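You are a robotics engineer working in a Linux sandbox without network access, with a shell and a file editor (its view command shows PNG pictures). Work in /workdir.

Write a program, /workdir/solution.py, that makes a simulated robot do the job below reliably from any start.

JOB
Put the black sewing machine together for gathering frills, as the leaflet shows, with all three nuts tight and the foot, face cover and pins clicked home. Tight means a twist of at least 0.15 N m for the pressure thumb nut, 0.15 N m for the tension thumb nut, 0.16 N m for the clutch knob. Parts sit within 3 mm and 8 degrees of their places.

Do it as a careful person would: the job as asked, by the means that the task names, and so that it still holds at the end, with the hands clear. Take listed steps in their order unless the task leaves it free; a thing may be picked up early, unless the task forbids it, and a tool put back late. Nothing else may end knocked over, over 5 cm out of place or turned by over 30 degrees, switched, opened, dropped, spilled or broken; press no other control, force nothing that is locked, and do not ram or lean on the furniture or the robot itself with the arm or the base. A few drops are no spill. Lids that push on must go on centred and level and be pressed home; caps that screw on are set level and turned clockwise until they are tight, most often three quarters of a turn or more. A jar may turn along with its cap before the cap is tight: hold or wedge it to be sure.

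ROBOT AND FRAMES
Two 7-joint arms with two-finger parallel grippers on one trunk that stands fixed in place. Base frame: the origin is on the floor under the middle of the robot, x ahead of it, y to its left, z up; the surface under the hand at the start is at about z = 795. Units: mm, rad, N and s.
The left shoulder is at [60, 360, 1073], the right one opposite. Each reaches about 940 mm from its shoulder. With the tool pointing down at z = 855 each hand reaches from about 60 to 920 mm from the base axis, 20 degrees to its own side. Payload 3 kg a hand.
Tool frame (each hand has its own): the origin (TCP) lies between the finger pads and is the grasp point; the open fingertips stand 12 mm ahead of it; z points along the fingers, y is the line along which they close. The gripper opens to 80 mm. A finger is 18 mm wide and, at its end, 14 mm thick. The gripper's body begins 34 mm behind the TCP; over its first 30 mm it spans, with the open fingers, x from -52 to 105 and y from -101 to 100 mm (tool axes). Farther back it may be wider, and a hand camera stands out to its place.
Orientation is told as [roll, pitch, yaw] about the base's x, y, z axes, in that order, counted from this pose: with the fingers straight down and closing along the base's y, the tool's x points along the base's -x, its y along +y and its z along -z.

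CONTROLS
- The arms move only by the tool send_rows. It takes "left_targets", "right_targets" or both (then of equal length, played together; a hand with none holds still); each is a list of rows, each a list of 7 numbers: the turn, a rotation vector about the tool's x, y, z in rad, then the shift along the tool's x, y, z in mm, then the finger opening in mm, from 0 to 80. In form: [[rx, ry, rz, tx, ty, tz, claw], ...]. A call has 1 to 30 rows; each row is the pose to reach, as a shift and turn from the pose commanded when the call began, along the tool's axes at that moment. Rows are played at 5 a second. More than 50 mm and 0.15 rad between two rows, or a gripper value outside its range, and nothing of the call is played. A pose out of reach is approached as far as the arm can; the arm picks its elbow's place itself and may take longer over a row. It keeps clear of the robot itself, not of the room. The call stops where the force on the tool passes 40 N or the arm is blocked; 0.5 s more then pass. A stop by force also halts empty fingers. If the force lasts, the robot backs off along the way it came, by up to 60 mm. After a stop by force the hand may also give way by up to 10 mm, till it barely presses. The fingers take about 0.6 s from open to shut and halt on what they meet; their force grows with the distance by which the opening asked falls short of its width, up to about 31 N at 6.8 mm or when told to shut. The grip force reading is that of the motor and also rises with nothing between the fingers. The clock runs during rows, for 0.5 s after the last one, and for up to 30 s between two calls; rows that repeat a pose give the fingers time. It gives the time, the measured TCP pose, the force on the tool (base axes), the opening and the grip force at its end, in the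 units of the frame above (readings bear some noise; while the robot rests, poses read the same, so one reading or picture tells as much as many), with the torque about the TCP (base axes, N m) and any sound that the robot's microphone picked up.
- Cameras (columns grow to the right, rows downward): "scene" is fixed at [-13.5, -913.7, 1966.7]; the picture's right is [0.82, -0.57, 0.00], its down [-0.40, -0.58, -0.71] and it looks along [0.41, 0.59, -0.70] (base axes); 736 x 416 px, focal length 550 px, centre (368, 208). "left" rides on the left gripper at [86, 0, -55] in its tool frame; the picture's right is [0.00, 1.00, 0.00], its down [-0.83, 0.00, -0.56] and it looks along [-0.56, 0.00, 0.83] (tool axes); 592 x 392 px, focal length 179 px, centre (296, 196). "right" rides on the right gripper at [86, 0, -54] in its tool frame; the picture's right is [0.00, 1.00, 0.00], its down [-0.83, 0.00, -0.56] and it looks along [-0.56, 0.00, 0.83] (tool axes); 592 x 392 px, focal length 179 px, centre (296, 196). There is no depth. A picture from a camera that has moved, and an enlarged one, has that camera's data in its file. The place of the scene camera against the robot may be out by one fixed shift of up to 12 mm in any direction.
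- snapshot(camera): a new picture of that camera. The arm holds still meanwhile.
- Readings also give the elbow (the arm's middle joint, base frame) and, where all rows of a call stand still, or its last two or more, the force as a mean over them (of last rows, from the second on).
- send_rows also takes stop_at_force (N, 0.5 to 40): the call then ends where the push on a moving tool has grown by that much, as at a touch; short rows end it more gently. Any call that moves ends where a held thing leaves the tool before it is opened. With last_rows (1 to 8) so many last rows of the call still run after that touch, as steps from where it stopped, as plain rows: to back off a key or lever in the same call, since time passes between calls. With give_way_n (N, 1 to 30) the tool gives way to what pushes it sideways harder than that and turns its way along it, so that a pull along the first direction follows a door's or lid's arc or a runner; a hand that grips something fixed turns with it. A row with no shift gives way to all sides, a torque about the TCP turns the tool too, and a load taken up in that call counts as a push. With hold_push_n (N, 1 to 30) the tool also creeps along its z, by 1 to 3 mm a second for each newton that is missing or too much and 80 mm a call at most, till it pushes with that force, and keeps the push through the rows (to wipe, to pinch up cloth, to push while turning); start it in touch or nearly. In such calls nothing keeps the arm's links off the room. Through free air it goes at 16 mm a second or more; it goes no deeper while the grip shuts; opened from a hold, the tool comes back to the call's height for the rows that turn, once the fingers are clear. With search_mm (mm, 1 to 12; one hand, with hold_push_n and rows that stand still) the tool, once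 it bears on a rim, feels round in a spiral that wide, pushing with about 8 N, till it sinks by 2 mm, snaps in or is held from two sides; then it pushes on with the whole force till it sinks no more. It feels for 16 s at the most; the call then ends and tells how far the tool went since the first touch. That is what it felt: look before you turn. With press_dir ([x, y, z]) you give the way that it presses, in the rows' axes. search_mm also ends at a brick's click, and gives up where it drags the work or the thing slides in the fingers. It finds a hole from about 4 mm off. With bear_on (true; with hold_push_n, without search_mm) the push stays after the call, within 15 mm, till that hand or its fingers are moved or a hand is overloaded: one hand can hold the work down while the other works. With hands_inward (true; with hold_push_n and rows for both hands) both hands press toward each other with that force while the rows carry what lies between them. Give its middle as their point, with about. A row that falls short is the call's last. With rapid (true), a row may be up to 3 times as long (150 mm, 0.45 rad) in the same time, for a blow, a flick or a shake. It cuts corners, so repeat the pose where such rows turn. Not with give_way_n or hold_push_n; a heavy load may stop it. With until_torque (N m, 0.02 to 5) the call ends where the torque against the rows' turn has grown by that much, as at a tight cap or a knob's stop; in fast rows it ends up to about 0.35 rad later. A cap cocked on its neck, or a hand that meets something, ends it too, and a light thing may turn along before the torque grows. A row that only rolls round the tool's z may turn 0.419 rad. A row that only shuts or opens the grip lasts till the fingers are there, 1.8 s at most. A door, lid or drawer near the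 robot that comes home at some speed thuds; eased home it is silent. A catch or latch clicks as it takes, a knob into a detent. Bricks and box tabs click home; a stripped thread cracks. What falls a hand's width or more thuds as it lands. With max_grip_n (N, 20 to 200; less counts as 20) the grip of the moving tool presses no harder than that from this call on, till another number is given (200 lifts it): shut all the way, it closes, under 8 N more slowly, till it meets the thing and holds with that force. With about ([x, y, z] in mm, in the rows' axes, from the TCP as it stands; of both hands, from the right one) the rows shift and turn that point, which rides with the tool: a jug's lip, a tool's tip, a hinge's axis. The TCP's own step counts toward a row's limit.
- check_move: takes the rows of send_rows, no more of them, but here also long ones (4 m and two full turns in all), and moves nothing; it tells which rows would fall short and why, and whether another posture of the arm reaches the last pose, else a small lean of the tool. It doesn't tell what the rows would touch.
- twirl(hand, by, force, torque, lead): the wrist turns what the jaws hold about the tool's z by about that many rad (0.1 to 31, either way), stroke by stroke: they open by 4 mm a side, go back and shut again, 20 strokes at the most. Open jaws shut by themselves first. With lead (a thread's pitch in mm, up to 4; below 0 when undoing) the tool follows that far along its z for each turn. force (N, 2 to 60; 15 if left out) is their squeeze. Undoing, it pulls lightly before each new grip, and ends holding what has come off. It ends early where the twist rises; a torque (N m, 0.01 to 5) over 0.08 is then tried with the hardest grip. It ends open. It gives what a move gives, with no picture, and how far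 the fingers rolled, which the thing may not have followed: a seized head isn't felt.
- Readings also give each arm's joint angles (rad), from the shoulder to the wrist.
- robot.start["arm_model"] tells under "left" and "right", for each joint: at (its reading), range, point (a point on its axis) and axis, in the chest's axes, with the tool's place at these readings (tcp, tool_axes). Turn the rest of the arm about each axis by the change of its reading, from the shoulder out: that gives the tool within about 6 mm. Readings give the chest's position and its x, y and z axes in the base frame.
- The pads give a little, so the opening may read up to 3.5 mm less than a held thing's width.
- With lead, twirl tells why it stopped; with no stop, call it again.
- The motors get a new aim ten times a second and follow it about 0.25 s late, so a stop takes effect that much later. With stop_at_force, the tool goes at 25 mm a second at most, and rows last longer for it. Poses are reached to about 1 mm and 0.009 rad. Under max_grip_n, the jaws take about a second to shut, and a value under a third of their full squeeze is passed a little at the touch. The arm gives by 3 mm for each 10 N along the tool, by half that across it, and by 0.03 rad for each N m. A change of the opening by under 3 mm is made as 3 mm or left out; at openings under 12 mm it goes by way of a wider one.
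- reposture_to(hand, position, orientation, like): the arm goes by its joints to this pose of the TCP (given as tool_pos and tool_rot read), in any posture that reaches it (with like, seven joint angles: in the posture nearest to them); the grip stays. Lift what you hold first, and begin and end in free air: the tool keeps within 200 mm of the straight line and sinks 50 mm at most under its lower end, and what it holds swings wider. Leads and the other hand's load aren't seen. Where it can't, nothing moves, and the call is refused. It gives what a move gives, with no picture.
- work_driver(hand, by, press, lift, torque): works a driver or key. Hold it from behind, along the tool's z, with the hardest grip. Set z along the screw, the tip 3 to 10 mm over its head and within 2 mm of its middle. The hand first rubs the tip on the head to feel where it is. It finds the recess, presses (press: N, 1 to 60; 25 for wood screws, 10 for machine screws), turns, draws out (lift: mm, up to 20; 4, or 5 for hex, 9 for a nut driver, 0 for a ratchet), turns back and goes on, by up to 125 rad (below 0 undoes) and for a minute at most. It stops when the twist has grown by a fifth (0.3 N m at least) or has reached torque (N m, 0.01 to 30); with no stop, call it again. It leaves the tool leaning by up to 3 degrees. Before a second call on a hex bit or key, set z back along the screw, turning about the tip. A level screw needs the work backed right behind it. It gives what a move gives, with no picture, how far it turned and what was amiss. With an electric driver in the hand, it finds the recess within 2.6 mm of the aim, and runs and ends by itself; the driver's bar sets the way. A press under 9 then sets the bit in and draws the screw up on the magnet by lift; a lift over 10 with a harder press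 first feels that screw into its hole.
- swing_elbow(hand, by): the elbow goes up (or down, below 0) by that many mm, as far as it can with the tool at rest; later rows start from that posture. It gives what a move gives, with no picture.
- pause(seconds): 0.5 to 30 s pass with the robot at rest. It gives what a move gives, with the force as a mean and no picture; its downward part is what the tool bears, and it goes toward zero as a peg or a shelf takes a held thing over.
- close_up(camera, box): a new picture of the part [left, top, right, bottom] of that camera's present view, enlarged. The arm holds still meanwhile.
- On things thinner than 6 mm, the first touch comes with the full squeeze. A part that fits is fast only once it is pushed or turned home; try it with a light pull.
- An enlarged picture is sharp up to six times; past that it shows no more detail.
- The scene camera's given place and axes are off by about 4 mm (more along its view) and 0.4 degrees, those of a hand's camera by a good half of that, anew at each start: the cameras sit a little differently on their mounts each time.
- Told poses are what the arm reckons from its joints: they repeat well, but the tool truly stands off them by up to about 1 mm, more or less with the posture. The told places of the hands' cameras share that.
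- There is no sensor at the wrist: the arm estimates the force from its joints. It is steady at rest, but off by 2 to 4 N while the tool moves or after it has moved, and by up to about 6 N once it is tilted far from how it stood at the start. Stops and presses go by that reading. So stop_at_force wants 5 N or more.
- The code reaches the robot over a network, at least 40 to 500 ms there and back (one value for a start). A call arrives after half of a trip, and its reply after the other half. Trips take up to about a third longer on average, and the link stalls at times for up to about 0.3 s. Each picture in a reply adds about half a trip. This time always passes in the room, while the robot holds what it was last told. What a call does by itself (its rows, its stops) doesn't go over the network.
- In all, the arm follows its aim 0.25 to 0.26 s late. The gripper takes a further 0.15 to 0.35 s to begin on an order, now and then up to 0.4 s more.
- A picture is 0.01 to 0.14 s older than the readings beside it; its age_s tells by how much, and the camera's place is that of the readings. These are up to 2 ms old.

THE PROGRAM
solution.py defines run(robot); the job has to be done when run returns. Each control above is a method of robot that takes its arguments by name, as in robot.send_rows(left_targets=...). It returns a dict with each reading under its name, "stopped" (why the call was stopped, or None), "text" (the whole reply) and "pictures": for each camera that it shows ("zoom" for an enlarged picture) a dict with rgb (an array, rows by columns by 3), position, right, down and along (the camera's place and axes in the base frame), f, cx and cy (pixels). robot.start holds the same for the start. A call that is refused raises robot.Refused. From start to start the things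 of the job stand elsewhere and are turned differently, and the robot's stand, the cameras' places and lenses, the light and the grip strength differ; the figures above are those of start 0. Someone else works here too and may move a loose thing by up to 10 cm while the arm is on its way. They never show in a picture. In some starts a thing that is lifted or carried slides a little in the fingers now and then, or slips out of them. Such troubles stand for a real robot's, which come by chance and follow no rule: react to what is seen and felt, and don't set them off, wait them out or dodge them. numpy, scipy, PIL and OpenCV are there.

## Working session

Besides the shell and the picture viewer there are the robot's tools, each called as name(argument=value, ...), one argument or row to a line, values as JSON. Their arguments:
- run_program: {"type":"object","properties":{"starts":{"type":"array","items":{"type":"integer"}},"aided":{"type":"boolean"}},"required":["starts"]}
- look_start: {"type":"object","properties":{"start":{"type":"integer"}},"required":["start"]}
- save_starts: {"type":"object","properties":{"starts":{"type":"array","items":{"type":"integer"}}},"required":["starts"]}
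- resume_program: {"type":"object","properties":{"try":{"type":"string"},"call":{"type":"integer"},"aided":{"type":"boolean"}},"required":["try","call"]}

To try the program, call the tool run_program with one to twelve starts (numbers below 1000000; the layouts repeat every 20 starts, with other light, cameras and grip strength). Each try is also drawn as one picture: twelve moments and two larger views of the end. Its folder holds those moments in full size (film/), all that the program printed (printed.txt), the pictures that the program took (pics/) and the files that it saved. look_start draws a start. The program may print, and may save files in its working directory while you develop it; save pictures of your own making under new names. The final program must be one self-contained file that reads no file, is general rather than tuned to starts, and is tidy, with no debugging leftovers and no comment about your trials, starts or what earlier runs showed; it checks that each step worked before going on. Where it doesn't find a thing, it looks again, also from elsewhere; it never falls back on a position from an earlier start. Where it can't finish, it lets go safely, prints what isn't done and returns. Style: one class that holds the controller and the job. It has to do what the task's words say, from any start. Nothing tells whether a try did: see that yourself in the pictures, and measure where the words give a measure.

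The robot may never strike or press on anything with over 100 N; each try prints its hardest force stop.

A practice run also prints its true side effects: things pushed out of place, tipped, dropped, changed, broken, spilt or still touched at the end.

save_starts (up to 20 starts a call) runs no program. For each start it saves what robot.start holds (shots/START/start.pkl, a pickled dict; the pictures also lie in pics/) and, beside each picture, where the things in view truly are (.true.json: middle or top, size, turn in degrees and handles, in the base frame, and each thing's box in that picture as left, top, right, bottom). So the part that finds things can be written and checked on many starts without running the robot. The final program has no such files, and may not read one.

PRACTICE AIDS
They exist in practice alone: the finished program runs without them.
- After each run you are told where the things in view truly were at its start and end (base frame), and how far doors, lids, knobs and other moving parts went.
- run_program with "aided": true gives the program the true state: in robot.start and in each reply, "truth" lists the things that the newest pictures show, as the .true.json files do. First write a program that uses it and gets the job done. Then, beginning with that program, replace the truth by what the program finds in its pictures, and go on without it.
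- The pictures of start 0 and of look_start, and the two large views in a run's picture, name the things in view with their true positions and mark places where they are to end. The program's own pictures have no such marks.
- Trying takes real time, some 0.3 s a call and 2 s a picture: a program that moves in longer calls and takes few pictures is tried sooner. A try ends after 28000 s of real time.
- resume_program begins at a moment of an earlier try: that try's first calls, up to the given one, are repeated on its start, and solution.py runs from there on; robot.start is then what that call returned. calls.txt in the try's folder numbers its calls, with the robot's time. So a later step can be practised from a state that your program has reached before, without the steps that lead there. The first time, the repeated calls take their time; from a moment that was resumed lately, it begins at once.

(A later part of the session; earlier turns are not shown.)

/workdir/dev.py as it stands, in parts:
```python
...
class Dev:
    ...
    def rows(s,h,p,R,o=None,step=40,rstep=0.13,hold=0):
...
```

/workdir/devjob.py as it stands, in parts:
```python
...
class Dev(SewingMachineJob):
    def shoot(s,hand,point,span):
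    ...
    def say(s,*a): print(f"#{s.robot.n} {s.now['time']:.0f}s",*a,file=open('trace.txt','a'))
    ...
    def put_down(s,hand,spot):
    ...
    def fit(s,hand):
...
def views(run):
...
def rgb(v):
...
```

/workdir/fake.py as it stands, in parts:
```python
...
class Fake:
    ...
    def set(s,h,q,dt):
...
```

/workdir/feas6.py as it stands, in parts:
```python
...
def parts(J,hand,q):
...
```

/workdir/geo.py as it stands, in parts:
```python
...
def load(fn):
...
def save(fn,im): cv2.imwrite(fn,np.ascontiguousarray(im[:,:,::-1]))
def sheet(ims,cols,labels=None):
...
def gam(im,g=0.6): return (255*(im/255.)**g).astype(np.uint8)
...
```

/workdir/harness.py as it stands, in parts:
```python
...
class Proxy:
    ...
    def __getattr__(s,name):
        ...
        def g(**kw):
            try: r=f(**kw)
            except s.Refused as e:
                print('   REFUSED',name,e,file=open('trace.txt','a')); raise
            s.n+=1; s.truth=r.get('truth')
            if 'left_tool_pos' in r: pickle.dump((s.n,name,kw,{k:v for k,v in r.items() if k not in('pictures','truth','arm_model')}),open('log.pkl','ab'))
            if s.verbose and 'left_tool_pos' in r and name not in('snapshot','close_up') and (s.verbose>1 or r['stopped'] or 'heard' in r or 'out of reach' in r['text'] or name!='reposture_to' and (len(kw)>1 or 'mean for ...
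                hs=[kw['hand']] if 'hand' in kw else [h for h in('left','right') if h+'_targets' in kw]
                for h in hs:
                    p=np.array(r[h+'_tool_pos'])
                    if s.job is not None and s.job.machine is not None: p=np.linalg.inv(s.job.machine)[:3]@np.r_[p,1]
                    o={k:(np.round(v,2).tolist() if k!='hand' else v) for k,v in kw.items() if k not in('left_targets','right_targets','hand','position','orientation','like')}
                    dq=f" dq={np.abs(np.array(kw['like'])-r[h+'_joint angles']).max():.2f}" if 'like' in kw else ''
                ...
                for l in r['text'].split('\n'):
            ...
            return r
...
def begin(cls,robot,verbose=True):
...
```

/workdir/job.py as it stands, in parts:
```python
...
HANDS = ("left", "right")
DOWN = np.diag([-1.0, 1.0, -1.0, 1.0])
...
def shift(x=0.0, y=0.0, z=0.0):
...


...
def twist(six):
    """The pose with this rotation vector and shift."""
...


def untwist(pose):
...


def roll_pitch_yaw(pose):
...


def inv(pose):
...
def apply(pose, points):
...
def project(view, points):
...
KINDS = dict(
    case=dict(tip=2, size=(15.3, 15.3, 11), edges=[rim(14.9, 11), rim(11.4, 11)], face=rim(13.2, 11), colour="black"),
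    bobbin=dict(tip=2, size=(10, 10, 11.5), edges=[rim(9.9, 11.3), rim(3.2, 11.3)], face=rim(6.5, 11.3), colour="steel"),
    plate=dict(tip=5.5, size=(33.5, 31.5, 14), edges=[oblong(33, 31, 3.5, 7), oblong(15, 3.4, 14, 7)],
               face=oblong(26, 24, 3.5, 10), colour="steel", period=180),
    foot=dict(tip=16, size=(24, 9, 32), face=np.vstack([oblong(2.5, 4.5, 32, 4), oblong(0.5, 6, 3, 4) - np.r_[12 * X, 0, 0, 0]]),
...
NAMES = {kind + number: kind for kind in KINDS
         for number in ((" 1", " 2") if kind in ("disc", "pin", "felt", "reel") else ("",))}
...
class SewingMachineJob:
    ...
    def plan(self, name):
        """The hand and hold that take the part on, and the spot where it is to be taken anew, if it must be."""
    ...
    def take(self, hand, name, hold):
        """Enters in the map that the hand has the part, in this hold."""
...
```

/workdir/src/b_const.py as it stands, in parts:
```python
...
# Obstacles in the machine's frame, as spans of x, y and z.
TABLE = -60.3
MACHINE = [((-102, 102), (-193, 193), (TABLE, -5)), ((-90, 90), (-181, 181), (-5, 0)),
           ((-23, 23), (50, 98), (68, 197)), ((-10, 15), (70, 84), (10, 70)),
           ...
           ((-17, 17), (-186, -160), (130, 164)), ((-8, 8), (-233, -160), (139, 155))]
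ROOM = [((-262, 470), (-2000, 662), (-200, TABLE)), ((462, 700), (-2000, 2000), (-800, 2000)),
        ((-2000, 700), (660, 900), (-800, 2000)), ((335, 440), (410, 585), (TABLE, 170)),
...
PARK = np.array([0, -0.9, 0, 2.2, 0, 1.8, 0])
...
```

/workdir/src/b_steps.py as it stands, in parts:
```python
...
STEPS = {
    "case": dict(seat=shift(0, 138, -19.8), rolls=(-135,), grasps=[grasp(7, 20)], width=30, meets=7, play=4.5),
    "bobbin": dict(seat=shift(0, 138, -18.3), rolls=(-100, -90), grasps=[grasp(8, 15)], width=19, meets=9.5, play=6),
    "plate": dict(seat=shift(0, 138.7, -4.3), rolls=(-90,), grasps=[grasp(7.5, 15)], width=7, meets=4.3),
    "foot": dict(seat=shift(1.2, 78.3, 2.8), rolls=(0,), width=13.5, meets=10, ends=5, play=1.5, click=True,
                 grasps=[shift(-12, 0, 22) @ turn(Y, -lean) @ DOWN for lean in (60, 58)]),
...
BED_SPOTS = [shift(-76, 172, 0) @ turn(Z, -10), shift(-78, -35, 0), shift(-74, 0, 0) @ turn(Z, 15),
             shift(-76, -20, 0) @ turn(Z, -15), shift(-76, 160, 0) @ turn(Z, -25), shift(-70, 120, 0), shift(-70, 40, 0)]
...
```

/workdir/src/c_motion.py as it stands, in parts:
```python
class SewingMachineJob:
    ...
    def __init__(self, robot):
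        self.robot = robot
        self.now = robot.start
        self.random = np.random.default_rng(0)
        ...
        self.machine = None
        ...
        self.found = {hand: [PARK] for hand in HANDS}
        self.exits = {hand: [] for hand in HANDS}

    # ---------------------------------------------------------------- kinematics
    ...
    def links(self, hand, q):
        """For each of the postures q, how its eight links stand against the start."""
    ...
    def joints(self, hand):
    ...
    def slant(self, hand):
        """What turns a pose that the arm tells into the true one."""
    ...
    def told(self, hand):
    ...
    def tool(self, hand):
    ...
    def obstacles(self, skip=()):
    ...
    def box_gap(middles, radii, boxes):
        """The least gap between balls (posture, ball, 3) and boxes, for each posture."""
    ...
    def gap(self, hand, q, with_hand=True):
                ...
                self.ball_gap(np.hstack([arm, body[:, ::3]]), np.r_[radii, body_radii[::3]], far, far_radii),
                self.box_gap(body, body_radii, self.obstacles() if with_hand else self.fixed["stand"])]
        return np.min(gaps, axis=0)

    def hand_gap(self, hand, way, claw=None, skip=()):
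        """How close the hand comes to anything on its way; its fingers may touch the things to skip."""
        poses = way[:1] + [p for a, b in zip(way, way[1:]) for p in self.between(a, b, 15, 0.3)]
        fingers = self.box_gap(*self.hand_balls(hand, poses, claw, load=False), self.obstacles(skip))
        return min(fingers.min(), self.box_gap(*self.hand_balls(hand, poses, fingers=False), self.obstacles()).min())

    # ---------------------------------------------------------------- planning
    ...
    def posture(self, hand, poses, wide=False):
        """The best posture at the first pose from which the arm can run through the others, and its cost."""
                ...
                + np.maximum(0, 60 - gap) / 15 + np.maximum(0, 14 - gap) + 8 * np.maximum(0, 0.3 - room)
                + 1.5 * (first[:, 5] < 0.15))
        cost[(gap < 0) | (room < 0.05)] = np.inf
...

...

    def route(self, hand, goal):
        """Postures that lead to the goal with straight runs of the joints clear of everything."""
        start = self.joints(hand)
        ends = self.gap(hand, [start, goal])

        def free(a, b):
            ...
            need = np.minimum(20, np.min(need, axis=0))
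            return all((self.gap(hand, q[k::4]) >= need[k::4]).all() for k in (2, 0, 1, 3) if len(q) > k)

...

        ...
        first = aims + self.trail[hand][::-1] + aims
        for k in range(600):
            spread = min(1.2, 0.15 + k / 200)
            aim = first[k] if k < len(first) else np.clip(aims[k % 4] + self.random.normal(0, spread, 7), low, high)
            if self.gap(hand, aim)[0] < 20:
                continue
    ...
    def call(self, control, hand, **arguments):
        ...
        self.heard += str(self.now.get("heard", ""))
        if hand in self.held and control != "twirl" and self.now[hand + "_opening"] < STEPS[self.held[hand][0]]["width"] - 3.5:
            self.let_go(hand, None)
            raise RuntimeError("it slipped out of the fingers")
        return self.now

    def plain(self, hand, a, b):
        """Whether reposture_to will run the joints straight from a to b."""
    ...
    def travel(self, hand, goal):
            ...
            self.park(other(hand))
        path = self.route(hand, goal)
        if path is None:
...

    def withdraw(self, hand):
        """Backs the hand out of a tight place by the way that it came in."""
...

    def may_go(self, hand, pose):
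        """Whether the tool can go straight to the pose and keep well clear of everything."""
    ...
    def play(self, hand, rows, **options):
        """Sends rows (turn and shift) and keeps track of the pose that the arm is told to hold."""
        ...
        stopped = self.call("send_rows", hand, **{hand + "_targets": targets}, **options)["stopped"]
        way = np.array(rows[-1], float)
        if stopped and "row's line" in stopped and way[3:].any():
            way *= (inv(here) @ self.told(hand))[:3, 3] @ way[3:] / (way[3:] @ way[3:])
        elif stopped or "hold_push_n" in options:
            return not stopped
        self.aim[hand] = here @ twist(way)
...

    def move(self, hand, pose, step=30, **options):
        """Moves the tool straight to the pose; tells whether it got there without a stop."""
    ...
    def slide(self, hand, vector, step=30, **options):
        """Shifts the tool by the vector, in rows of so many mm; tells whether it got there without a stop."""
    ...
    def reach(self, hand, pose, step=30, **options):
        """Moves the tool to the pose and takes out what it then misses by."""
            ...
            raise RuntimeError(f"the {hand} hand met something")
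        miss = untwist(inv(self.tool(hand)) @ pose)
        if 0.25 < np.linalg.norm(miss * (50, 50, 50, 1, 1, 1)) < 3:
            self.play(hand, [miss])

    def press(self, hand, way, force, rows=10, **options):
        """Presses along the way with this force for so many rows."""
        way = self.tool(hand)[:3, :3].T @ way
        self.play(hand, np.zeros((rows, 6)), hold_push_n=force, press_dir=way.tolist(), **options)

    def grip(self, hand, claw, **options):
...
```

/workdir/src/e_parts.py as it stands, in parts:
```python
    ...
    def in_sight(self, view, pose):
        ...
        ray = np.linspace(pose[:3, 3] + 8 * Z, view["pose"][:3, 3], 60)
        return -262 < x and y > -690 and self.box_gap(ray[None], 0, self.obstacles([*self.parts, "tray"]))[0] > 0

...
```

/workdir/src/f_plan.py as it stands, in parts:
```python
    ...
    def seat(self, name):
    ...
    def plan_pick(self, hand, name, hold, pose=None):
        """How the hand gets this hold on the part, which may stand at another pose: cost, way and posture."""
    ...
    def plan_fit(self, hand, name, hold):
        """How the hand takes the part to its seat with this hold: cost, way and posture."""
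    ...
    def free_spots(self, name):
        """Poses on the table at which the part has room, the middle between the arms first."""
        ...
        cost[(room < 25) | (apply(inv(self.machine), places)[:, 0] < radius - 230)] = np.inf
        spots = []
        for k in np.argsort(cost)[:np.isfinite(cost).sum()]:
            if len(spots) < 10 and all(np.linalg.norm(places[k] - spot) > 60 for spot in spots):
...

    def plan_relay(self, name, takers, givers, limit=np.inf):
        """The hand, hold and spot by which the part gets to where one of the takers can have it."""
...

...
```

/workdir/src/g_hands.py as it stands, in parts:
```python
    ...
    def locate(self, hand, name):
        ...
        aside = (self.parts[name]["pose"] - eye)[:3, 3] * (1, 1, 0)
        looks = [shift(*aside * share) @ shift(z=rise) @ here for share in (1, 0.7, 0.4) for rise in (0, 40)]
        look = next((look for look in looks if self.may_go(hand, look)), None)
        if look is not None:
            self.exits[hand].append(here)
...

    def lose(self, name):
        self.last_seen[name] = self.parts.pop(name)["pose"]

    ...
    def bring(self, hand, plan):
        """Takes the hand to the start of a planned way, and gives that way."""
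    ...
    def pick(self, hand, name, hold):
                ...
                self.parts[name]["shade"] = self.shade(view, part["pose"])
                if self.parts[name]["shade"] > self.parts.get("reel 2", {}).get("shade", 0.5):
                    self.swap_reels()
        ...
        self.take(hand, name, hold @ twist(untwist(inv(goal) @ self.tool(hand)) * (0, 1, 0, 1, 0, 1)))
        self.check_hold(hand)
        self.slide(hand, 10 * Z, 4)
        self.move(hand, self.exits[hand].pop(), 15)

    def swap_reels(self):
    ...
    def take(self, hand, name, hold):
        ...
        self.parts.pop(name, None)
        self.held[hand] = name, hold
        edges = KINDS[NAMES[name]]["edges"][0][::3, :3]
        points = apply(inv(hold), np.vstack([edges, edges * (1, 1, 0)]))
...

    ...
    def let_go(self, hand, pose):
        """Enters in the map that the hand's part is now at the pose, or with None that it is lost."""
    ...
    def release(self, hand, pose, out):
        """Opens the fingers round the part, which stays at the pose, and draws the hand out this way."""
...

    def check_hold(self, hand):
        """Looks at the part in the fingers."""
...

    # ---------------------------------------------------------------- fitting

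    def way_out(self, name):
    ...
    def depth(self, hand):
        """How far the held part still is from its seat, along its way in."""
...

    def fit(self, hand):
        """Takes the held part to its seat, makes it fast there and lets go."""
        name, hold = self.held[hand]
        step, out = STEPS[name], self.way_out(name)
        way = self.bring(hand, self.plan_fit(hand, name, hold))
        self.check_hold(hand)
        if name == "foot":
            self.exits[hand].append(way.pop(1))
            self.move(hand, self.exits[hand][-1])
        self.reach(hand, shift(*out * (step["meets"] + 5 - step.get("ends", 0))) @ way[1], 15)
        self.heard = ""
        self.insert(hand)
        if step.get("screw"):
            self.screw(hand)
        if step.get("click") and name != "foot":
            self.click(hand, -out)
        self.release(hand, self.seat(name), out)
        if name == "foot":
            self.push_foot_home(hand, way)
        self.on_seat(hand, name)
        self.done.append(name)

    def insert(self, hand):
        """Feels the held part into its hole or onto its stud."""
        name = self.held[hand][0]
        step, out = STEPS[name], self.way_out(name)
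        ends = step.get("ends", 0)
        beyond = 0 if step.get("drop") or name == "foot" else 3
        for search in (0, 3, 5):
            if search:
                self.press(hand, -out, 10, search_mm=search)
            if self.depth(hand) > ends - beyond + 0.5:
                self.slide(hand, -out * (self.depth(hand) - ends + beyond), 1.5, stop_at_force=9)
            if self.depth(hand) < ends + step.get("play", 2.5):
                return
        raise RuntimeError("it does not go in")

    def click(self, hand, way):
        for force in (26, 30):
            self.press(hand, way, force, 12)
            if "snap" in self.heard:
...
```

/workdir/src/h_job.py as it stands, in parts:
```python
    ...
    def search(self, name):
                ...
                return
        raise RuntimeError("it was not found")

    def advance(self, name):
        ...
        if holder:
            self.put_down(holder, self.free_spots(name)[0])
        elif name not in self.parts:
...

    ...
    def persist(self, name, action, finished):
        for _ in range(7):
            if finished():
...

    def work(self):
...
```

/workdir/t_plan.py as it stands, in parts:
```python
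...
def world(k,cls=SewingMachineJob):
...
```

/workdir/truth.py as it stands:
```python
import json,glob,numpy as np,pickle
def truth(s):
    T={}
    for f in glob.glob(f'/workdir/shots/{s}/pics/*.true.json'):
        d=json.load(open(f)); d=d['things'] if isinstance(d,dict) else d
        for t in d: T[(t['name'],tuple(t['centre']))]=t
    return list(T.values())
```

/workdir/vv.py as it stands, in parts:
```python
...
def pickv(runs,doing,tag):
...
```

```bash
cd /workdir && python lg2.py 019_start156 124 140 | cut -c1-200; python - <<'EOF'
from job import *
import pickle
f=open('runs/019_start156/log.pkl','rb')
while True:
    try: n,name,kw,r=pickle.load(f)
    except EOFError: break
    if n in(133,134): print(n,r['text'][-700:])
EOF
python lg2.py 020_start148 709 720 | cut -c1-200; ls runs/019_start156
```

```text
124 235.4 send_ l 9 [0.8, 141.9, 4.2] F [0.9, 0.9, 1.0] o 29.1 37.0 stopped in row 7 (left hand): changed by as much as was aske  stop_a=10
125 240.8 send_ l 10 [0.7, 142.0, 4.4] F [1.1, 0.8, 1.8] o 29.1 36.8 stopped in row 10 (left hand): it sank and bears again, or i  hold_p=10 search=3
126 242.7 send_ l 6 [0.8, 141.9, 4.2] F [-0.3, 0.9, 0.9] o 29.1 36.6 stopped in row 5 (left hand): changed by as much as was aske  stop_a=10
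127 259.8 send_ l 10 [1.1, 145.4, 1.2] F [-0.5, 3.7, 8.5] o 29.1 36.5   hold_p=10 search=5
128 261.4 send_ l 4 [1.0, 145.3, 0.9] F [-0.7, 1.3, 0.8] o 29.1 36.5 stopped in row 4 (left hand): changed by as much as was aske  stop_a=10
129 267.4 send_ l 2 [1.1, 145.4, 0.9] F [-0.6, 1.5, 1.1] o 29.6 0.1  
130 268.5 send_ l 2 [1.0, 145.4, 0.9] F [7.4, -1.7, -23.6] o 29.6 0.0  
131 269.5 send_ l 1 [1.0, 145.3, 1.1] F [1.8, 0.0, -3.6] o 29.9 0.0 stopped in row 1 (left hand): passed its limit at 49 N (the  
133 271.9 send_ l 2 [1.0, 145.3, 1.1] F [0.5, 1.1, 0.4] o 29.6 0.1  
134 273.1 repos l 0 [1.1, 145.4, 1.5] F [3.4, 1.0, -2.0] o 29.9 0.0 stopped (left hand): passed its limit at 54 N (the readings  
135 275.0 send_ l 2 [1.1, 145.4, 1.5] F [0.6, 1.1, 0.3] o 29.9 0.0  
136 276.2 repos l 0 [1.4, 145.7, 1.9] F [1.6, 0.8, -3.1] o 29.9 0.1 stopped (left hand): passed its limit at 40 N (the readings  
137 277.7 send_ l 2 [1.4, 145.7, 1.9] F [1.8, 1.2, -2.4] o 29.9 0.1  
138 279.0 repos l 0 [1.4, 145.7, 2.1] F [1.1, 1.5, -4.1] o 29.9 0.1 stopped (left hand): passed its limit at 40 N (the readings  
139 280.4 send_ l 2 [1.4, 145.7, 2.1] F [1.2, 1.2, -3.5] o 29.9 0.1  
140 281.6 repos l 0 [1.4, 145.7, 2.4] F [1.8, 0.1, -4.4] o 29.9 0.1 stopped (left hand): passed its limit at 40 N (the readings  
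133 22, -0.01]
left_opening: 29.6
left_gripper_force: 0.1
left_joint angles: [-0.869, 1.243, 1.173, 1.857, -0.953, 1.026, -1.524]
left_elbow: [317.9, 546.9, 1143.9]
right_tool_pos: [308.1, -360.0, 1313.1]
right_tool_rot: [-0.002, -0.042, 0.0]
right_ft_force: [-2.1, 0.4, -0.5]
right_mean force: [-2.06, 0.41, -0.4]
right_moment: [-0.11, -0.18, -0.12]
right_opening: 80.1
right_gripper_force: 0.0
right_joint angles: [0.002, -0.901, 0.0, 2.201, -0.002, 1.799, 0.002]
right_elbow: [-135.8, -360.1, 1334.2]
left joints allow a turn about the tool's z of: [2.269, -4.538]
chest position: [0.1, -0.0, 1073.0]
chest axes: [[1.0, 0.0, 0.0], [0.0, 1.0, 0.0], [0.0, 0.0, 1.0]]
stops so far: 1, the hardest at 49 N
134 s: [-0.866, 1.237, 1.169, 1.855, -0.944, 1.028, -1.529]
left_elbow: [317.9, 546.0, 1145.9]
right_tool_pos: [308.2, -360.1, 1313.1]
right_tool_rot: [-0.002, -0.042, 0.0]
right_ft_force: [-1.8, -0.4, -1.0]
right_moment: [0.05, -0.12, -0.12]
right_opening: 80.1
right_gripper_force: 0.0
right_joint angles: [0.002, -0.901, 0.0, 2.201, -0.002, 1.799, 0.002]
right_elbow: [-135.8, -360.1, 1334.2]
chest position: [0.3, -0.1, 1073.0]
chest axes: [[1.0, 0.0002, -0.0002], [-0.0002, 1.0, 0.0001], [0.0002, -0.0001, 1.0]]
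stops so far: 2, the hardest at 54 N
stopped (left hand): the force on the tool passed its limit at 54 N (the readings are from after the stop); the commanded pose is now the measured one
709 1524.5 send_ l 1 [-0.0, -252.5, 148.3] F [2.8, 1.8, -6.1] o 40.9 28.9  
710 1527.1 send_ l 10 [-0.0, -241.3, 147.4] F [1.8, 4.7, -4.5] o 40.3 27.3 stopped in row 10 (left hand): changed by as much as was ask  stop_a=9
711 1550.7 twirl l 0 [0.5, -241.9, 146.0] F [2.5, 3.2, -2.8] o 7.4 22.6 the grip shut on nothing thud
712 1551.7 send_ l 2 [0.5, -241.9, 146.0] F [2.5, 3.3, -2.8] o 7.4 22.3  
713 1553.2 send_ l 4 [0.5, -241.9, 146.0] F [0.9, 5.0, -3.5] o 7.4 22.9 stopped in row 3 (left hand): changed by as much as was aske  stop_a=25
714 1555.1 send_ l 7 [0.8, -242.7, 146.1] F [4.1, 4.4, -2.7] o 7.4 22.5 stopped in row 7 (left hand): passed its limit at 45 N (the  
715 1556.4 repos l 0 [0.8, -242.6, 147.3] F [4.4, 0.1, -2.0] o 7.4 22.9 stopped (left hand): passed its limit at 56 N (the readings  
716 1557.5 repos l 0 [0.8, -242.6, 147.4] F [7.1, 2.1, -5.3] o 7.4 22.6 stopped (left hand): passed its limit at 40 N (the readings  
717 1558.7 repos l 0 [0.7, -242.6, 147.6] F [7.7, 1.7, -6.5] o 7.4 22.4 stopped (left hand): passed its limit at 40 N (the readings  
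718 1560.0 repos l 0 [0.5, -242.6, 148.2] F [7.8, 2.5, -10.6] o 7.4 22.6 stopped (left hand): passed its limit at 47 N (the readings  
719 1561.8 send_ l 2 [0.5, -242.5, 148.2] F [4.3, 0.7, -5.0] o 19.5 0.0  
720 1564.0 repos l 0 [97.7, -213.4, 489.8] F [1.7, 0.1, -0.3] o 19.5 0.2  
calls.txt
film
film.png
log.pkl
map.pkl
pics
printed.txt
solution.py
views.log
```

```bash
cd /workdir && python - <<'EOF'
from vv import *
V=[v for v in views('020_start151') if 581<v['n']<640]
P=np.array([442,612,753.]); ims=[];lab=[]
for v in V:
    rgb(v); px=project(v,P)
    if 0<px[0]<592 and 0<px[1]<392:
        im=v['rgb'].copy(); ims.append(gam(im,0.8)); lab.append(f"{v['n']} {px.round()}")
print(len(ims))
save('v/a.png',sheet(ims[:4],2,lab))
EOF
```

```text
11
```

View /workdir/v/a.png

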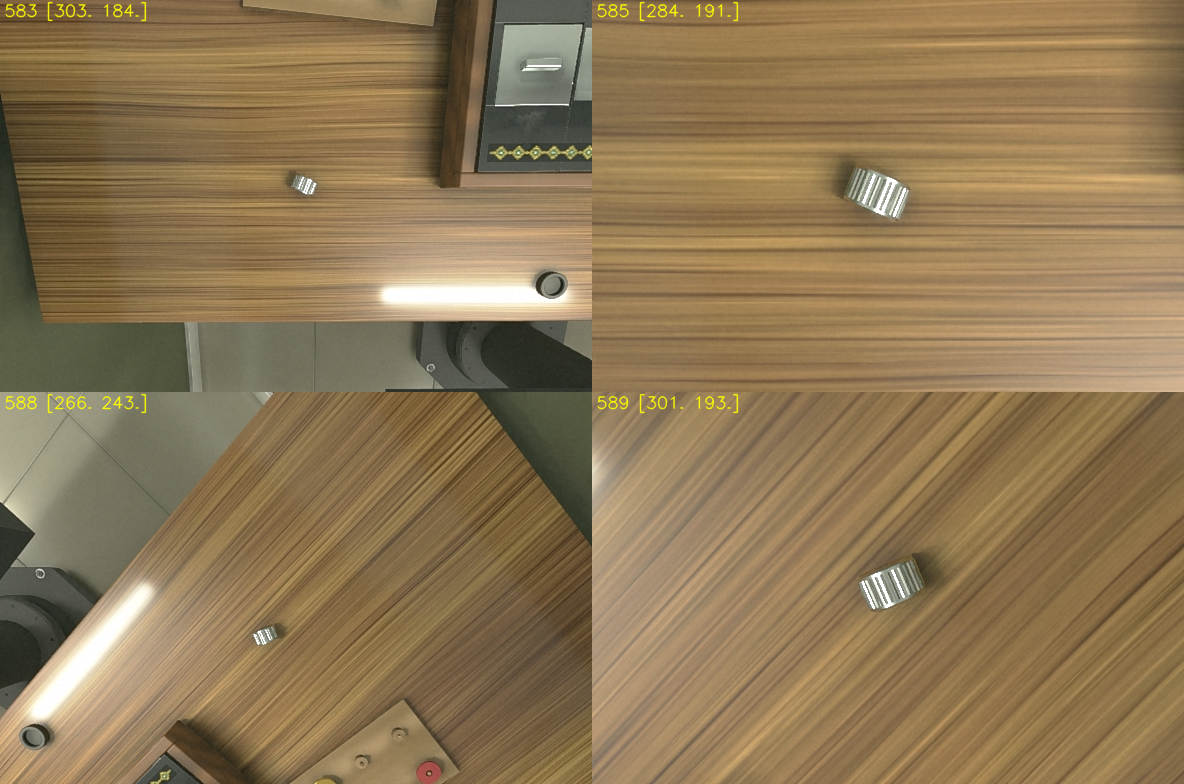

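```bash
cd /workdir && python - <<'EOF'
import sys,glob,json
from truth import truth
S={}
for s in range(20):
    for t in truth(s): S.setdefault(t['name'],t)
for k,t in S.items(): print(k,t['size'],t.get('foot_top_z'),t['centre'])
from vv import *
V=pickv('020_start156','pin 1|washer','sight|check_hold pick')[:4]
save('v/a.png',sheet([gam(rgb(v)['rgb'],0.8) for v in V],2,[v['doing'] for v in V]))
EOF
```

```text
bobbin case [31.0, 31.0, 11.0] [740.0, 751.0] [321.0, 368.0, 745.0]
wound bobbin [19.0, 20.0, 12.0] [740.0, 751.0] [806.0, 244.0, 746.0]
bobbin cover plate [67.0, 63.0, 14.0] [740.0, 754.0] [397.0, 456.0, 747.0]
tension disc [26.0, 26.0, 4.0] [756.0, 760.0] [572.0, 473.0, 758.0]
short spring [16.0, 16.0, 12.0] [740.0, 752.0] [575.0, -246.0, 746.0]
spoked hand wheel [130.0, 130.0, 27.0] [740.0, 767.0] [459.0, -256.0, 754.0]
clutch washer [31.0, 31.0, 4.0] [756.0, 760.0] [630.0, 379.0, 758.0]
spool felt [28.0, 29.0, 4.0] [756.0, 760.0] [623.0, 504.0, 758.0]
cotton reel [30.0, 32.0, 42.0] [740.0, 782.0] [633.0, -201.0, 761.0]
gathering foot [18.0, 32.0, 32.0] [740.0, 772.0] [351.0, 225.0, 756.0]
face cover [122.0, 44.0, 23.0] [740.0, 763.0] [443.0, 362.0, 751.0]
pressure thumb nut [24.0, 24.0, 16.0] [740.0, 756.0] [564.0, -192.0, 748.0]
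tension thumb nut [26.0, 26.0, 13.0] [740.0, 753.0] [340.0, -86.0, 746.0]
long spring [13.0, 13.0, 19.0] [740.0, 759.0] [350.0, 384.0, 749.0]
```

View /workdir/v/a.png

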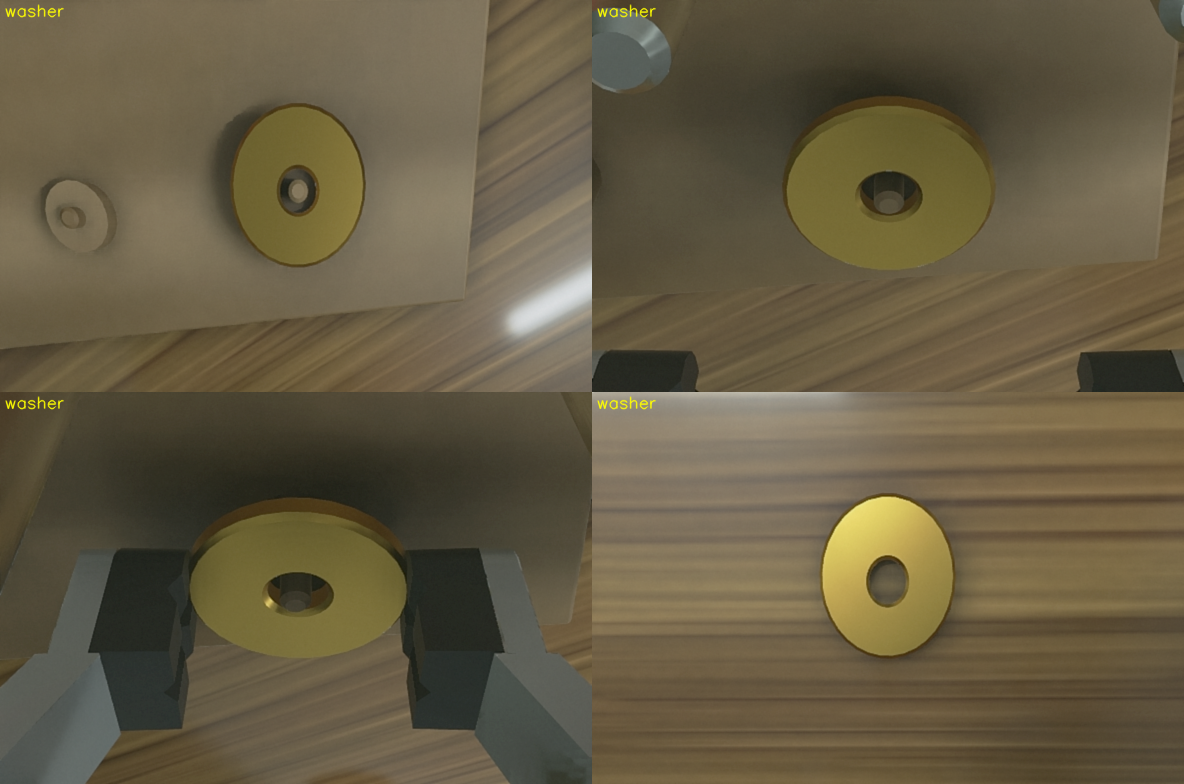

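```bash
cd /workdir && cp -r src src_020 && python - <<'EOF'
import re
def sub(fn,a,b,cnt=1):
    s=open(fn).read(); assert a in s,(fn,a); open(fn,'w').write(s.replace(a,b,cnt))
c='src/c_motion.py'
sub(c,'''        self.exits = {hand: [] for hand in HANDS}
''','''        self.barred = {hand: np.zeros((0, 7)) for hand in HANDS}
        self.exits = {hand: [] for hand in HANDS}
        self.pinch = {}
        self.shunned = []
''')
sub(c,'''                self.box_gap(body, body_radii, self.obstacles() if with_hand else self.fixed["stand"])]
        return np.min(gaps, axis=0)
''','''                self.box_gap(body, body_radii, self.obstacles() if with_hand else self.fixed["stand"])]
        barred = (np.abs(np.atleast_2d(q)[:, None] - self.barred[hand]).max(2) < 0.2).any(1)
        return np.where(barred, -1, np.min(gaps, axis=0))

    def inland(self, hand, q):
        """How far the tool is inside the table's front and left edges, for each posture."""
        x, y, _ = (inv(self.machine) @ self.links(hand, q)[:, 7] @ self.arms[hand]["tool"])[:, :3, 3].T
        return np.minimum(x - TABLE_FRONT, TABLE_LEFT - y)
''')
sub(c,'''                + 1.5 * (first[:, 5] < 0.15))''','''                + 3 * (first[:, 5] < 0.15))''')
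sub(c,'''    def route(self, hand, goal):
        """Postures that lead to the goal with straight runs of the joints clear of everything."""
        start = self.joints(hand)
        ends = self.gap(hand, [start, goal])
''','''    def route(self, hand, goal, over_table):
        """Postures that lead to the goal with straight runs of the joints clear of everything."""
        def gap(q):
            return np.minimum(self.gap(hand, q), self.inland(hand, q) - 10) if over_table else self.gap(hand, q)

        start = self.joints(hand)
        ends = gap([start, goal])
''')
sub(c,"return all((self.gap(hand, q[k::4]) >=","return all((gap(q[k::4]) >=")
sub(c,"if self.gap(hand, aim)[0] < 20:","if gap(aim)[0] < 20:")
sub(c,"for k in range(600):\n            spread = min(1.2, 0.15 + k / 200)","for k in range(300 if over_table else 900):\n            spread = min(1.2, 0.15 + k / 200)")
sub(c,'''        if hand in self.held and control != "twirl" and self.now[hand + "_opening"] < STEPS[self.held[hand][0]]["width"] - 3.5:
            self.let_go(hand, None)
            raise''','''        if hand in self.held and self.now[hand + "_opening"] < self.pinch[hand] - 3.5:
            self.let_go(hand, None)
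            self.grip(hand, self.pinch[hand] + 5)
            raise''')
s=open(c).read(); a=s.index('        path = self.route(hand, goal)'); b=s.index('    def withdraw(')
s=s[:a]+'''        for _ in range(4):
            path = hand in self.held and self.route(hand, goal, True) or self.route(hand, goal, False)
            if path is None:
                return False
            self.trail[hand] = [] if goal is PARK else (self.trail[hand] + path)[-12:]
            if all(self.run_joints(hand, a, b, b is goal) for a, b in zip(path, path[1:])):
                return True
        return False

    def run_joints(self, hand, a, b, last):
        """Runs the joints straight from a to b, piece by piece; tells whether the arm followed."""
        while np.abs(b - a).max() > 1e-6:
            a = next(q for k in 0.85 ** np.arange(40) if self.plain(hand, a, q := a + (b - a) * k))
            pose = self.links(hand, a)[0, 7] @ self.arms[hand]["tool"]
            try:
                self.call("reposture_to", hand, position=pose[:3, 3].tolist(),
                          orientation=roll_pitch_yaw(pose @ DOWN), like=a.tolist())
            except self.robot.Refused:
                if not self.may_go(hand, pose):
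                    self.bar(hand, a)
                    return False
                self.move(hand, self.slant(hand) @ pose, stop_at_force=None)
            if self.now["stopped"]:
                self.bar(hand, a)
                raise RuntimeError(f"the {hand} arm was stopped on its way")
            self.aim[hand] = pose
            if np.abs(self.joints(hand) - a).max() > 0.5 and not (last and np.abs(b - a).max() <= 1e-6):
                self.bar(hand, a)
                return False
        return True

    def bar(self, hand, q):
        """Keeps later plans away from a posture that the arm did not take as asked."""
        if np.abs(q - PARK).max() > 0.25:
            self.barred[hand] = np.vstack([self.barred[hand][-7:], q])

'''.replace(", stop_at_force=None","")+s[b:]
open(c,'w').write(s)
sub(c,'''        way = np.array(rows[-1], float)
        if stopped and''','''        way = np.array(rows[-1], float)
        if "out of reach" in self.now["text"] and np.linalg.norm((here @ twist(way) - self.told(hand))[:3, 3]) > 4:
            self.bar(hand, (self.trail[hand] or [PARK])[-1])
            raise RuntimeError(f"the {hand} arm fell short")
        if stopped and''')
sub(c,'''        miss = untwist(inv(self.tool(hand)) @ pose)
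        if 0.25 < np.linalg.norm(miss * (50, 50, 50, 1, 1, 1)) < 3:
            self.play(hand, [miss])
''','''        miss = untwist(inv(self.tool(hand)) @ pose)
        size = np.linalg.norm(miss * (50, 50, 50, 1, 1, 1))
        if size > 5:
            self.bar(hand, (self.trail[hand] or [PARK])[-1])
            raise RuntimeError(f"the {hand} arm fell short")
        if size > 0.25:
            self.play(hand, [miss])
''')
b='src/b_const.py'
sub(b,"TABLE = -60.3\n","TABLE, TABLE_FRONT, TABLE_LEFT = -60.3, -262, 640\n")
sub(b,"ROOM = [((-262, 470)","ROOM = [((TABLE_FRONT, 470)")
sub('src/e_parts.py',"return -262 < x and","return TABLE_FRONT < x and")
sub('src/b_steps.py',"shift(0, 138.7, -4.3)","shift(0, 137.8, -4.3)")
sub('src/f_plan.py','''        spots = []
        for k in''','''        for place in self.shunned:
            cost[np.linalg.norm(places - place, axis=1) < radius + 50] = np.inf
        spots = []
        for k in''')
sub('src/f_plan.py','''    def plan_relay(''','''    def parking_spot(self, hand):
        """A free spot at which the hand can put down what it holds."""
        name, hold = self.held[hand]
        best = np.inf, None
        for spot in self.free_spots(name) + [self.machine @ spot for spot in BED_SPOTS] * (name == "foot"):
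            best = min(best, (self.plan_pick(hand, name, hold, spot)[0], spot), key=cheapest)
            if best[0] < 4:
                break
        if best[1] is None:
            raise RuntimeError("there is no room to put it down")
        return best[1]

    def plan_relay(''')
g='src/g_hands.py'
sub(g,'''        looks = [shift(*aside * share) @ shift(z=rise) @ here for share in (1, 0.7, 0.4) for rise in (0, 40)]
        look = next((look for look in looks if self.may_go(hand, look)), None)
''','''        looks = [shift(*aside * share) @ shift(z=rise) @ here for share in (1, 0.8, 0.6, 0.4, 0.2) for rise in (0, 40)]
        look = next((look for look in looks if self.in_picture(look @ self.lens[hand], name) and self.may_go(hand, look)), None)
''')
sub(g,'''    def lose(self, name):''','''    def in_picture(self, eye, name):
        """Whether a hand's camera at this pose has the whole of the part in its picture."""
        part = self.parts[name]
        x, y, z = apply(inv(eye), part["pose"][:3, 3])
        margin = min(30, max(KINDS[part["kind"]]["size"][:2])) + 8
        return abs(x) + margin < 1.5 * z and abs(y) + margin < z

    def lose(self, name):''')
sub(g,'.get("shade", 0.5)','.get("shade", 0.34)')
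sub(g,'''        self.check_hold(hand)
        self.slide(hand, 10 * Z, 4)''','''        self.slide(hand, 10 * Z, 4)''')
sub(g,'''        self.held[hand] = name, hold
''','''        self.held[hand], self.pinch[hand] = (name, hold), self.now[hand + "_opening"]
''')
sub(g,'''        self.check_hold(hand)
        self.reach(hand, shift(z=9) @ goal, 15)
        self.slide(hand, -13 * Z, 1, stop_at_force=6)
''','''        self.reach(hand, shift(z=35) @ goal, 15)
        if not self.slide(hand, -23 * Z, 3, stop_at_force=8):
            self.shunned.append(spot[:3, 3])
            raise RuntimeError("something stands where it was to be put")
        self.slide(hand, -16 * Z, 1, stop_at_force=6)
''')
s=open(g).read(); a=s.index('    def check_hold('); b=s.index('    # ---------------------------------------------------------------- fitting')
s=s[:a]+s[b:]
a=s.index('    def fit(self'); 
s=s[:a]+'''    def fit(self, hand):
        """Takes the held part to its seat, makes it fast there and lets go."""
        name, hold = self.held[hand]
        step, out = STEPS[name], self.way_out(name)
        way = self.bring(hand, self.plan_fit(hand, name, hold))
        if name == "foot":
            self.exits[hand].append(way.pop(1))
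            self.move(hand, self.exits[hand][-1])
        self.heard = ""
        self.insert(hand, shift(*out * (step["meets"] + 5 - step.get("ends", 0))) @ way[1])
        if step.get("screw"):
            self.screw(hand)
        if step.get("click") and name != "foot":
            self.click(hand, -out)
        self.release(hand, self.seat(name), out)
        if name == "foot":
            self.push_foot_home(hand, way)
        self.on_seat(hand, name)
        self.done.append(name)

    def insert(self, hand, before):
        """Feels the held part into its hole or onto its stud, from this pose of the tool and from beside it."""
        name = self.held[hand][0]
        step, out = STEPS[name], self.way_out(name)
        ends = step.get("ends", 0)
        aim = ends - (0 if step.get("drop") or name == "foot" else 3)
        across = self.seat(name)[:3, 1]
        for aside in (0 * across, -across, across, np.cross(out, across), np.cross(across, out)):
            self.reach(hand, shift(*1.6 * aside) @ before, 15)
            for search in (0, 3, 5)[:2 if aside.any() else 3]:
                if search:
                    self.press(hand, -out, 10, search_mm=search)
                if self.depth(hand) > aim + 0.5:
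                    self.slide(hand, -out * (self.depth(hand) - aim), 1.5, stop_at_force=9)
                if self.depth(hand) < ends + step.get("play", 2.5):
                    return
            self.slide(hand, out * (step["meets"] + 5 - self.depth(hand)), 4)
        raise RuntimeError("it does not go in")

    def click(self, hand, way):
        for force in (26, 30, 30):
            self.press(hand, way, force, 12)
            if "snap" in self.heard:
                return
        raise RuntimeError("it did not click home")

    def screw(self, hand):
        """Turns the held nut until it is tight, and tries that with a firm grip."""
        for _ in range(9):
            if "rose" in str(self.call("twirl", hand, by=12.5, force=15, torque=0.25, lead=1.0)["stopped"]):
                self.grip(hand, 0)
                if not self.play(hand, [(0, 0, 0.012 * k, 0, 0, 0) for k in range(1, 26)], until_torque=0.2):
                    return
        self.grip(hand, 0)
        raise RuntimeError("it does not get tight")

    def push_foot_home(self, hand, way):
        """Pushes the foot, which sits loosely on its peg, with the shut fingers until it clicks."""
        ahead = -self.way_out("foot")
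        self.grip(hand, 0)
        self.exits[hand] = [way[0], shift(*-40 * ahead) @ way[1]]
        self.move(hand, self.exits[hand][-1])
        self.reach(hand, shift(*-17 * ahead - Z) @ way[1], 15)
        self.slide(hand, 15 * ahead, 1.5, stop_at_force=10)
        self.click(hand, ahead)
        self.withdraw(hand)

    def on_seat(self, hand, name):
        self.shoot(hand, apply(self.seat(name), (0, 0, 5)), 2 * max(KINDS[NAMES[name]]["size"]) + 30)
'''
open(g,'w').write(s)
h='src/h_job.py'
sub(h,"self.put_down(holder, self.free_spots(name)[0])","self.put_down(holder, self.parking_spot(holder))")
sub(h,"for _ in range(7):","for _ in range(12):")
sub('harness.py',"print('   REFUSED',name,e,file","print('   REFUSED',name,str(e)[:30],kw.get('hand'),np.round(kw.get('like',0),2),np.round(s.job.joints(kw.get('hand','left')),2),file")
EOF
cat > solution.py <<'EOF'
import sys; sys.path.append('/workdir')
from devjob import *
import traceback
def run(robot):
    J=begin(Dev,robot,0)
    def persist(name,action,finished):
        lost=0
        for _ in range(8):
            if finished() or lost: break
            try: action(name)
            except RuntimeError as e:
                J.say('!!',name,e); lost+='not found' in str(e)
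        if not finished():
            J.say('GAVE UP',name)
            for h in list(J.held): J.put_down(h,J.parking_spot(h))
    J.persist=persist
    try: J.work()
    except Exception: J.say(traceback.format_exc()[-900:])
    J.say('end; not done',[n for n in STEPS if n not in J.done]); print('not done',[n for n in STEPS if n not in J.done])
EOF
sh build.sh && cat fake.py t_plan.py
```

```text
"""A kinematic stand-in for the robot, to try the planner offline."""
from job import *
import pickle,copy
class Fake:
    class Refused(Exception): pass
    def __init__(s,k):
        s.start=pickle.load(open(f'/workdir/shots/{k%20}/start.pkl','rb')); s.now=dict(s.start); s.J=SewingMachineJob(s); s.calls=0
    def set(s,h,q,dt):
        P=s.J.links(h,q)[0,7]@s.J.arms[h]['tool']; s.calls+=1
        s.now=dict(s.now); s.now.update({h+'_joint angles':list(q),h+'_tool_pos':list(P[:3,3]),h+'_tool_rot':roll_pitch_yaw(P@DOWN),'time':round(s.now['time']+dt,1),'stopped':None}); s.J.now=s.now; return s.now
    def reposture_to(s,hand,position,orientation,like): return s.set(hand,np.array(like),1+np.abs(np.array(like)-s.J.joints(hand)).max()*1.3)
    def send_rows(s,**k):
        h='left' if 'left_targets' in k else 'right'; P=s.J.tool(h); q=s.J.joints(h)
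        for r in k[h+'_targets']: q=s.J.solve(h,P@twist(r[:6]),q,4)[0][0]
        s.now=dict(s.now); s.now[h+'_opening']=r[6]
        return s.set(h,q,0.8+0.2*len(k[h+'_targets']))
    def close_up(s,camera,box):
        p=dict(s.start['pictures'][camera]); C=s.J.tool(camera)@s.J.lens[camera]
        p.update(position=C[:3,3],right=C[:3,0],down=C[:3,1],along=C[:3,2]); return dict(pictures=dict(zoom=p))
"""Offline planning test on all layouts."""
from devjob import *
from fake import Fake
from truth import truth
import glob,sys
NM={'bobbin case':'case','wound bobbin':'bobbin','bobbin cover plate':'plate','gathering foot':'foot','face cover':'cover','tension disc':'disc','short spring':'short_spring','tension thumb nut':'tension_nut','long spring':'long_spring','pressure thumb nut':'pressure_nut','spoked hand wheel':'wheel','clutch washer':'washer','spool felt':'felt','cotton reel':'reel'}
M=pickle.load(open('M.pkl','rb')); M[8]=(489.5,420.8,0); M[9]=(440,-30,0)
def world(k,cls=SewingMachineJob):
    F=Fake(k); J=cls(F); J.doubt=dict(left=0,right=0)
    for h in HANDS: J.now=F.set(h,PARK,0)
    maps=[f for f in sorted(glob.glob('runs/*/map.pkl')) if int(f.split('start')[1].split('/')[0])%20==k]
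    if maps: J.__dict__.update(pickle.load(open(maps[-1],'rb'))); J.set_furniture()
    else:
        J.machine=shift(M[k][0],M[k][1],800.3); J.set_furniture(); p=J.machine@shift(190,-400,TABLE)
        J.fixed['leaflet']=[box((0, 40), (-216, 216), (0, 308), p @ LEAFLET_SLOPE),box((130, 300), (-216, 216), (0, 200), p)]
        for t in truth(k):
            kind=NM[t['name']]; P=shift(*t['centre'][:2],t['foot_top_z'][0])@turn(Z,t['yaw'])
            if kind=='foot': P=P@turn(Z,90)@shift(8.3,0,0)
            J.note(dict(kind=kind,pose=P,score=1))
    J.place_tray(); return J
if __name__=='__main__':
  for k in map(int,sys.argv[1:]):
    J=world(k); out=[]; t=time.time()
    def lean(hold): return '%d'%np.degrees(np.arccos(-hold[2,2]))
    for n in STEPS:
        if n in J.parts and J.troublesome(n):
            with J.supposing(**{m:None for m in J.parts}): tk=J.takers(n)
            g=J.givers(n); r=J.plan_relay(n,tk,g) if g else None
            out.append(f'[{n} '+(f'{r[0][0]}{lean(r[1])} {g[0][0]:.0f}]' if r else 'STUCK]'))
            if r: J.parts[n]['pose']=r[2]
    out.append(f'({time.time()-t:.0f}s)')
    for n in STEPS:
        if n in J.parts:
          try:
            h,hold,spot=J.plan(n); s=h[0]+(lean(hold)+'/%.0f'%J.plan_pick(h,n,hold)[0] if spot is not None else '')
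            if spot is not None:
                J.parts[n]['pose']=spot; h,hold,sp2=J.plan(n); s+='>'+h[0]+('!!' if sp2 is not None else '')
            c=J.plan_fit(h,n,hold)[0]; p=J.plan_pick(h,n,hold)[0]
            out.append(f"{n[:4]}:{s}{p:.0f}+{c:.0f}") if '>' in s and n!='washer' or max(c,p)>7 else 0
          except RuntimeError as e: out.append(f'**{n}: {e}**')
        J.done.append(n); J.parts[n]=dict(kind=NAMES[n],pose=J.machine@STEPS[n]['seat'],score=9)
    print(k,J.machine[:2,3].round(),' '.join(out),round(time.time()-t),flush=True)
```

```bash
cd /workdir && cat > t_route.py <<'EOF'
from t_plan import *
for k in map(int,sys.argv[1:]):
    J=world(k); F=J.robot; out=[]; t=time.time()
    for n in STEPS:
        if n in J.parts:
          try:
            h,hold,spot=J.plan(n)
            for _ in range(2):
                for x in HANDS: J.now=F.set(x,PARK,0)
                J.now=F.set(h,J.plan_pick(h,n,hold)[2],0); J.claw[h]=0; J.now[h+'_opening']=STEPS[n]['width']; J.take(h,n,hold)
                q=(J.plan_fit(h,n,hold) if spot is None else J.plan_pick(h,n,hold,spot))[2]; t0=time.time()
                p=J.route(h,q,True); t1=time.time()-t0
                if p is None: out.append(f"{n}:{'NONE' if J.route(h,q,False) is None else 'off'}({t1:.0f}s)")
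                elif t1>5: out.append(f'{n}:{t1:.0f}s/{len(p)}')
                J.let_go(h,spot)
                if spot is None: break
                h,hold,spot=J.plan(n)
          except RuntimeError as e: out.append(f'**{n}: {e}**')
        J.done.append(n); J.parts[n]=dict(kind=NAMES[n],pose=J.machine@STEPS[n]['seat'],score=9)
    print(k,' '.join(out),round(time.time()-t),flush=True)
EOF
(OMP_NUM_THREADS=1 timeout 500 python t_route.py 11 0 > o1.txt 2>&1 &) ; OMP_NUM_THREADS=1 timeout 500 python t_route.py 8 16; sleep 20; cat o1.txt
```

```text
8  16
16  12
11  23
0  21
```

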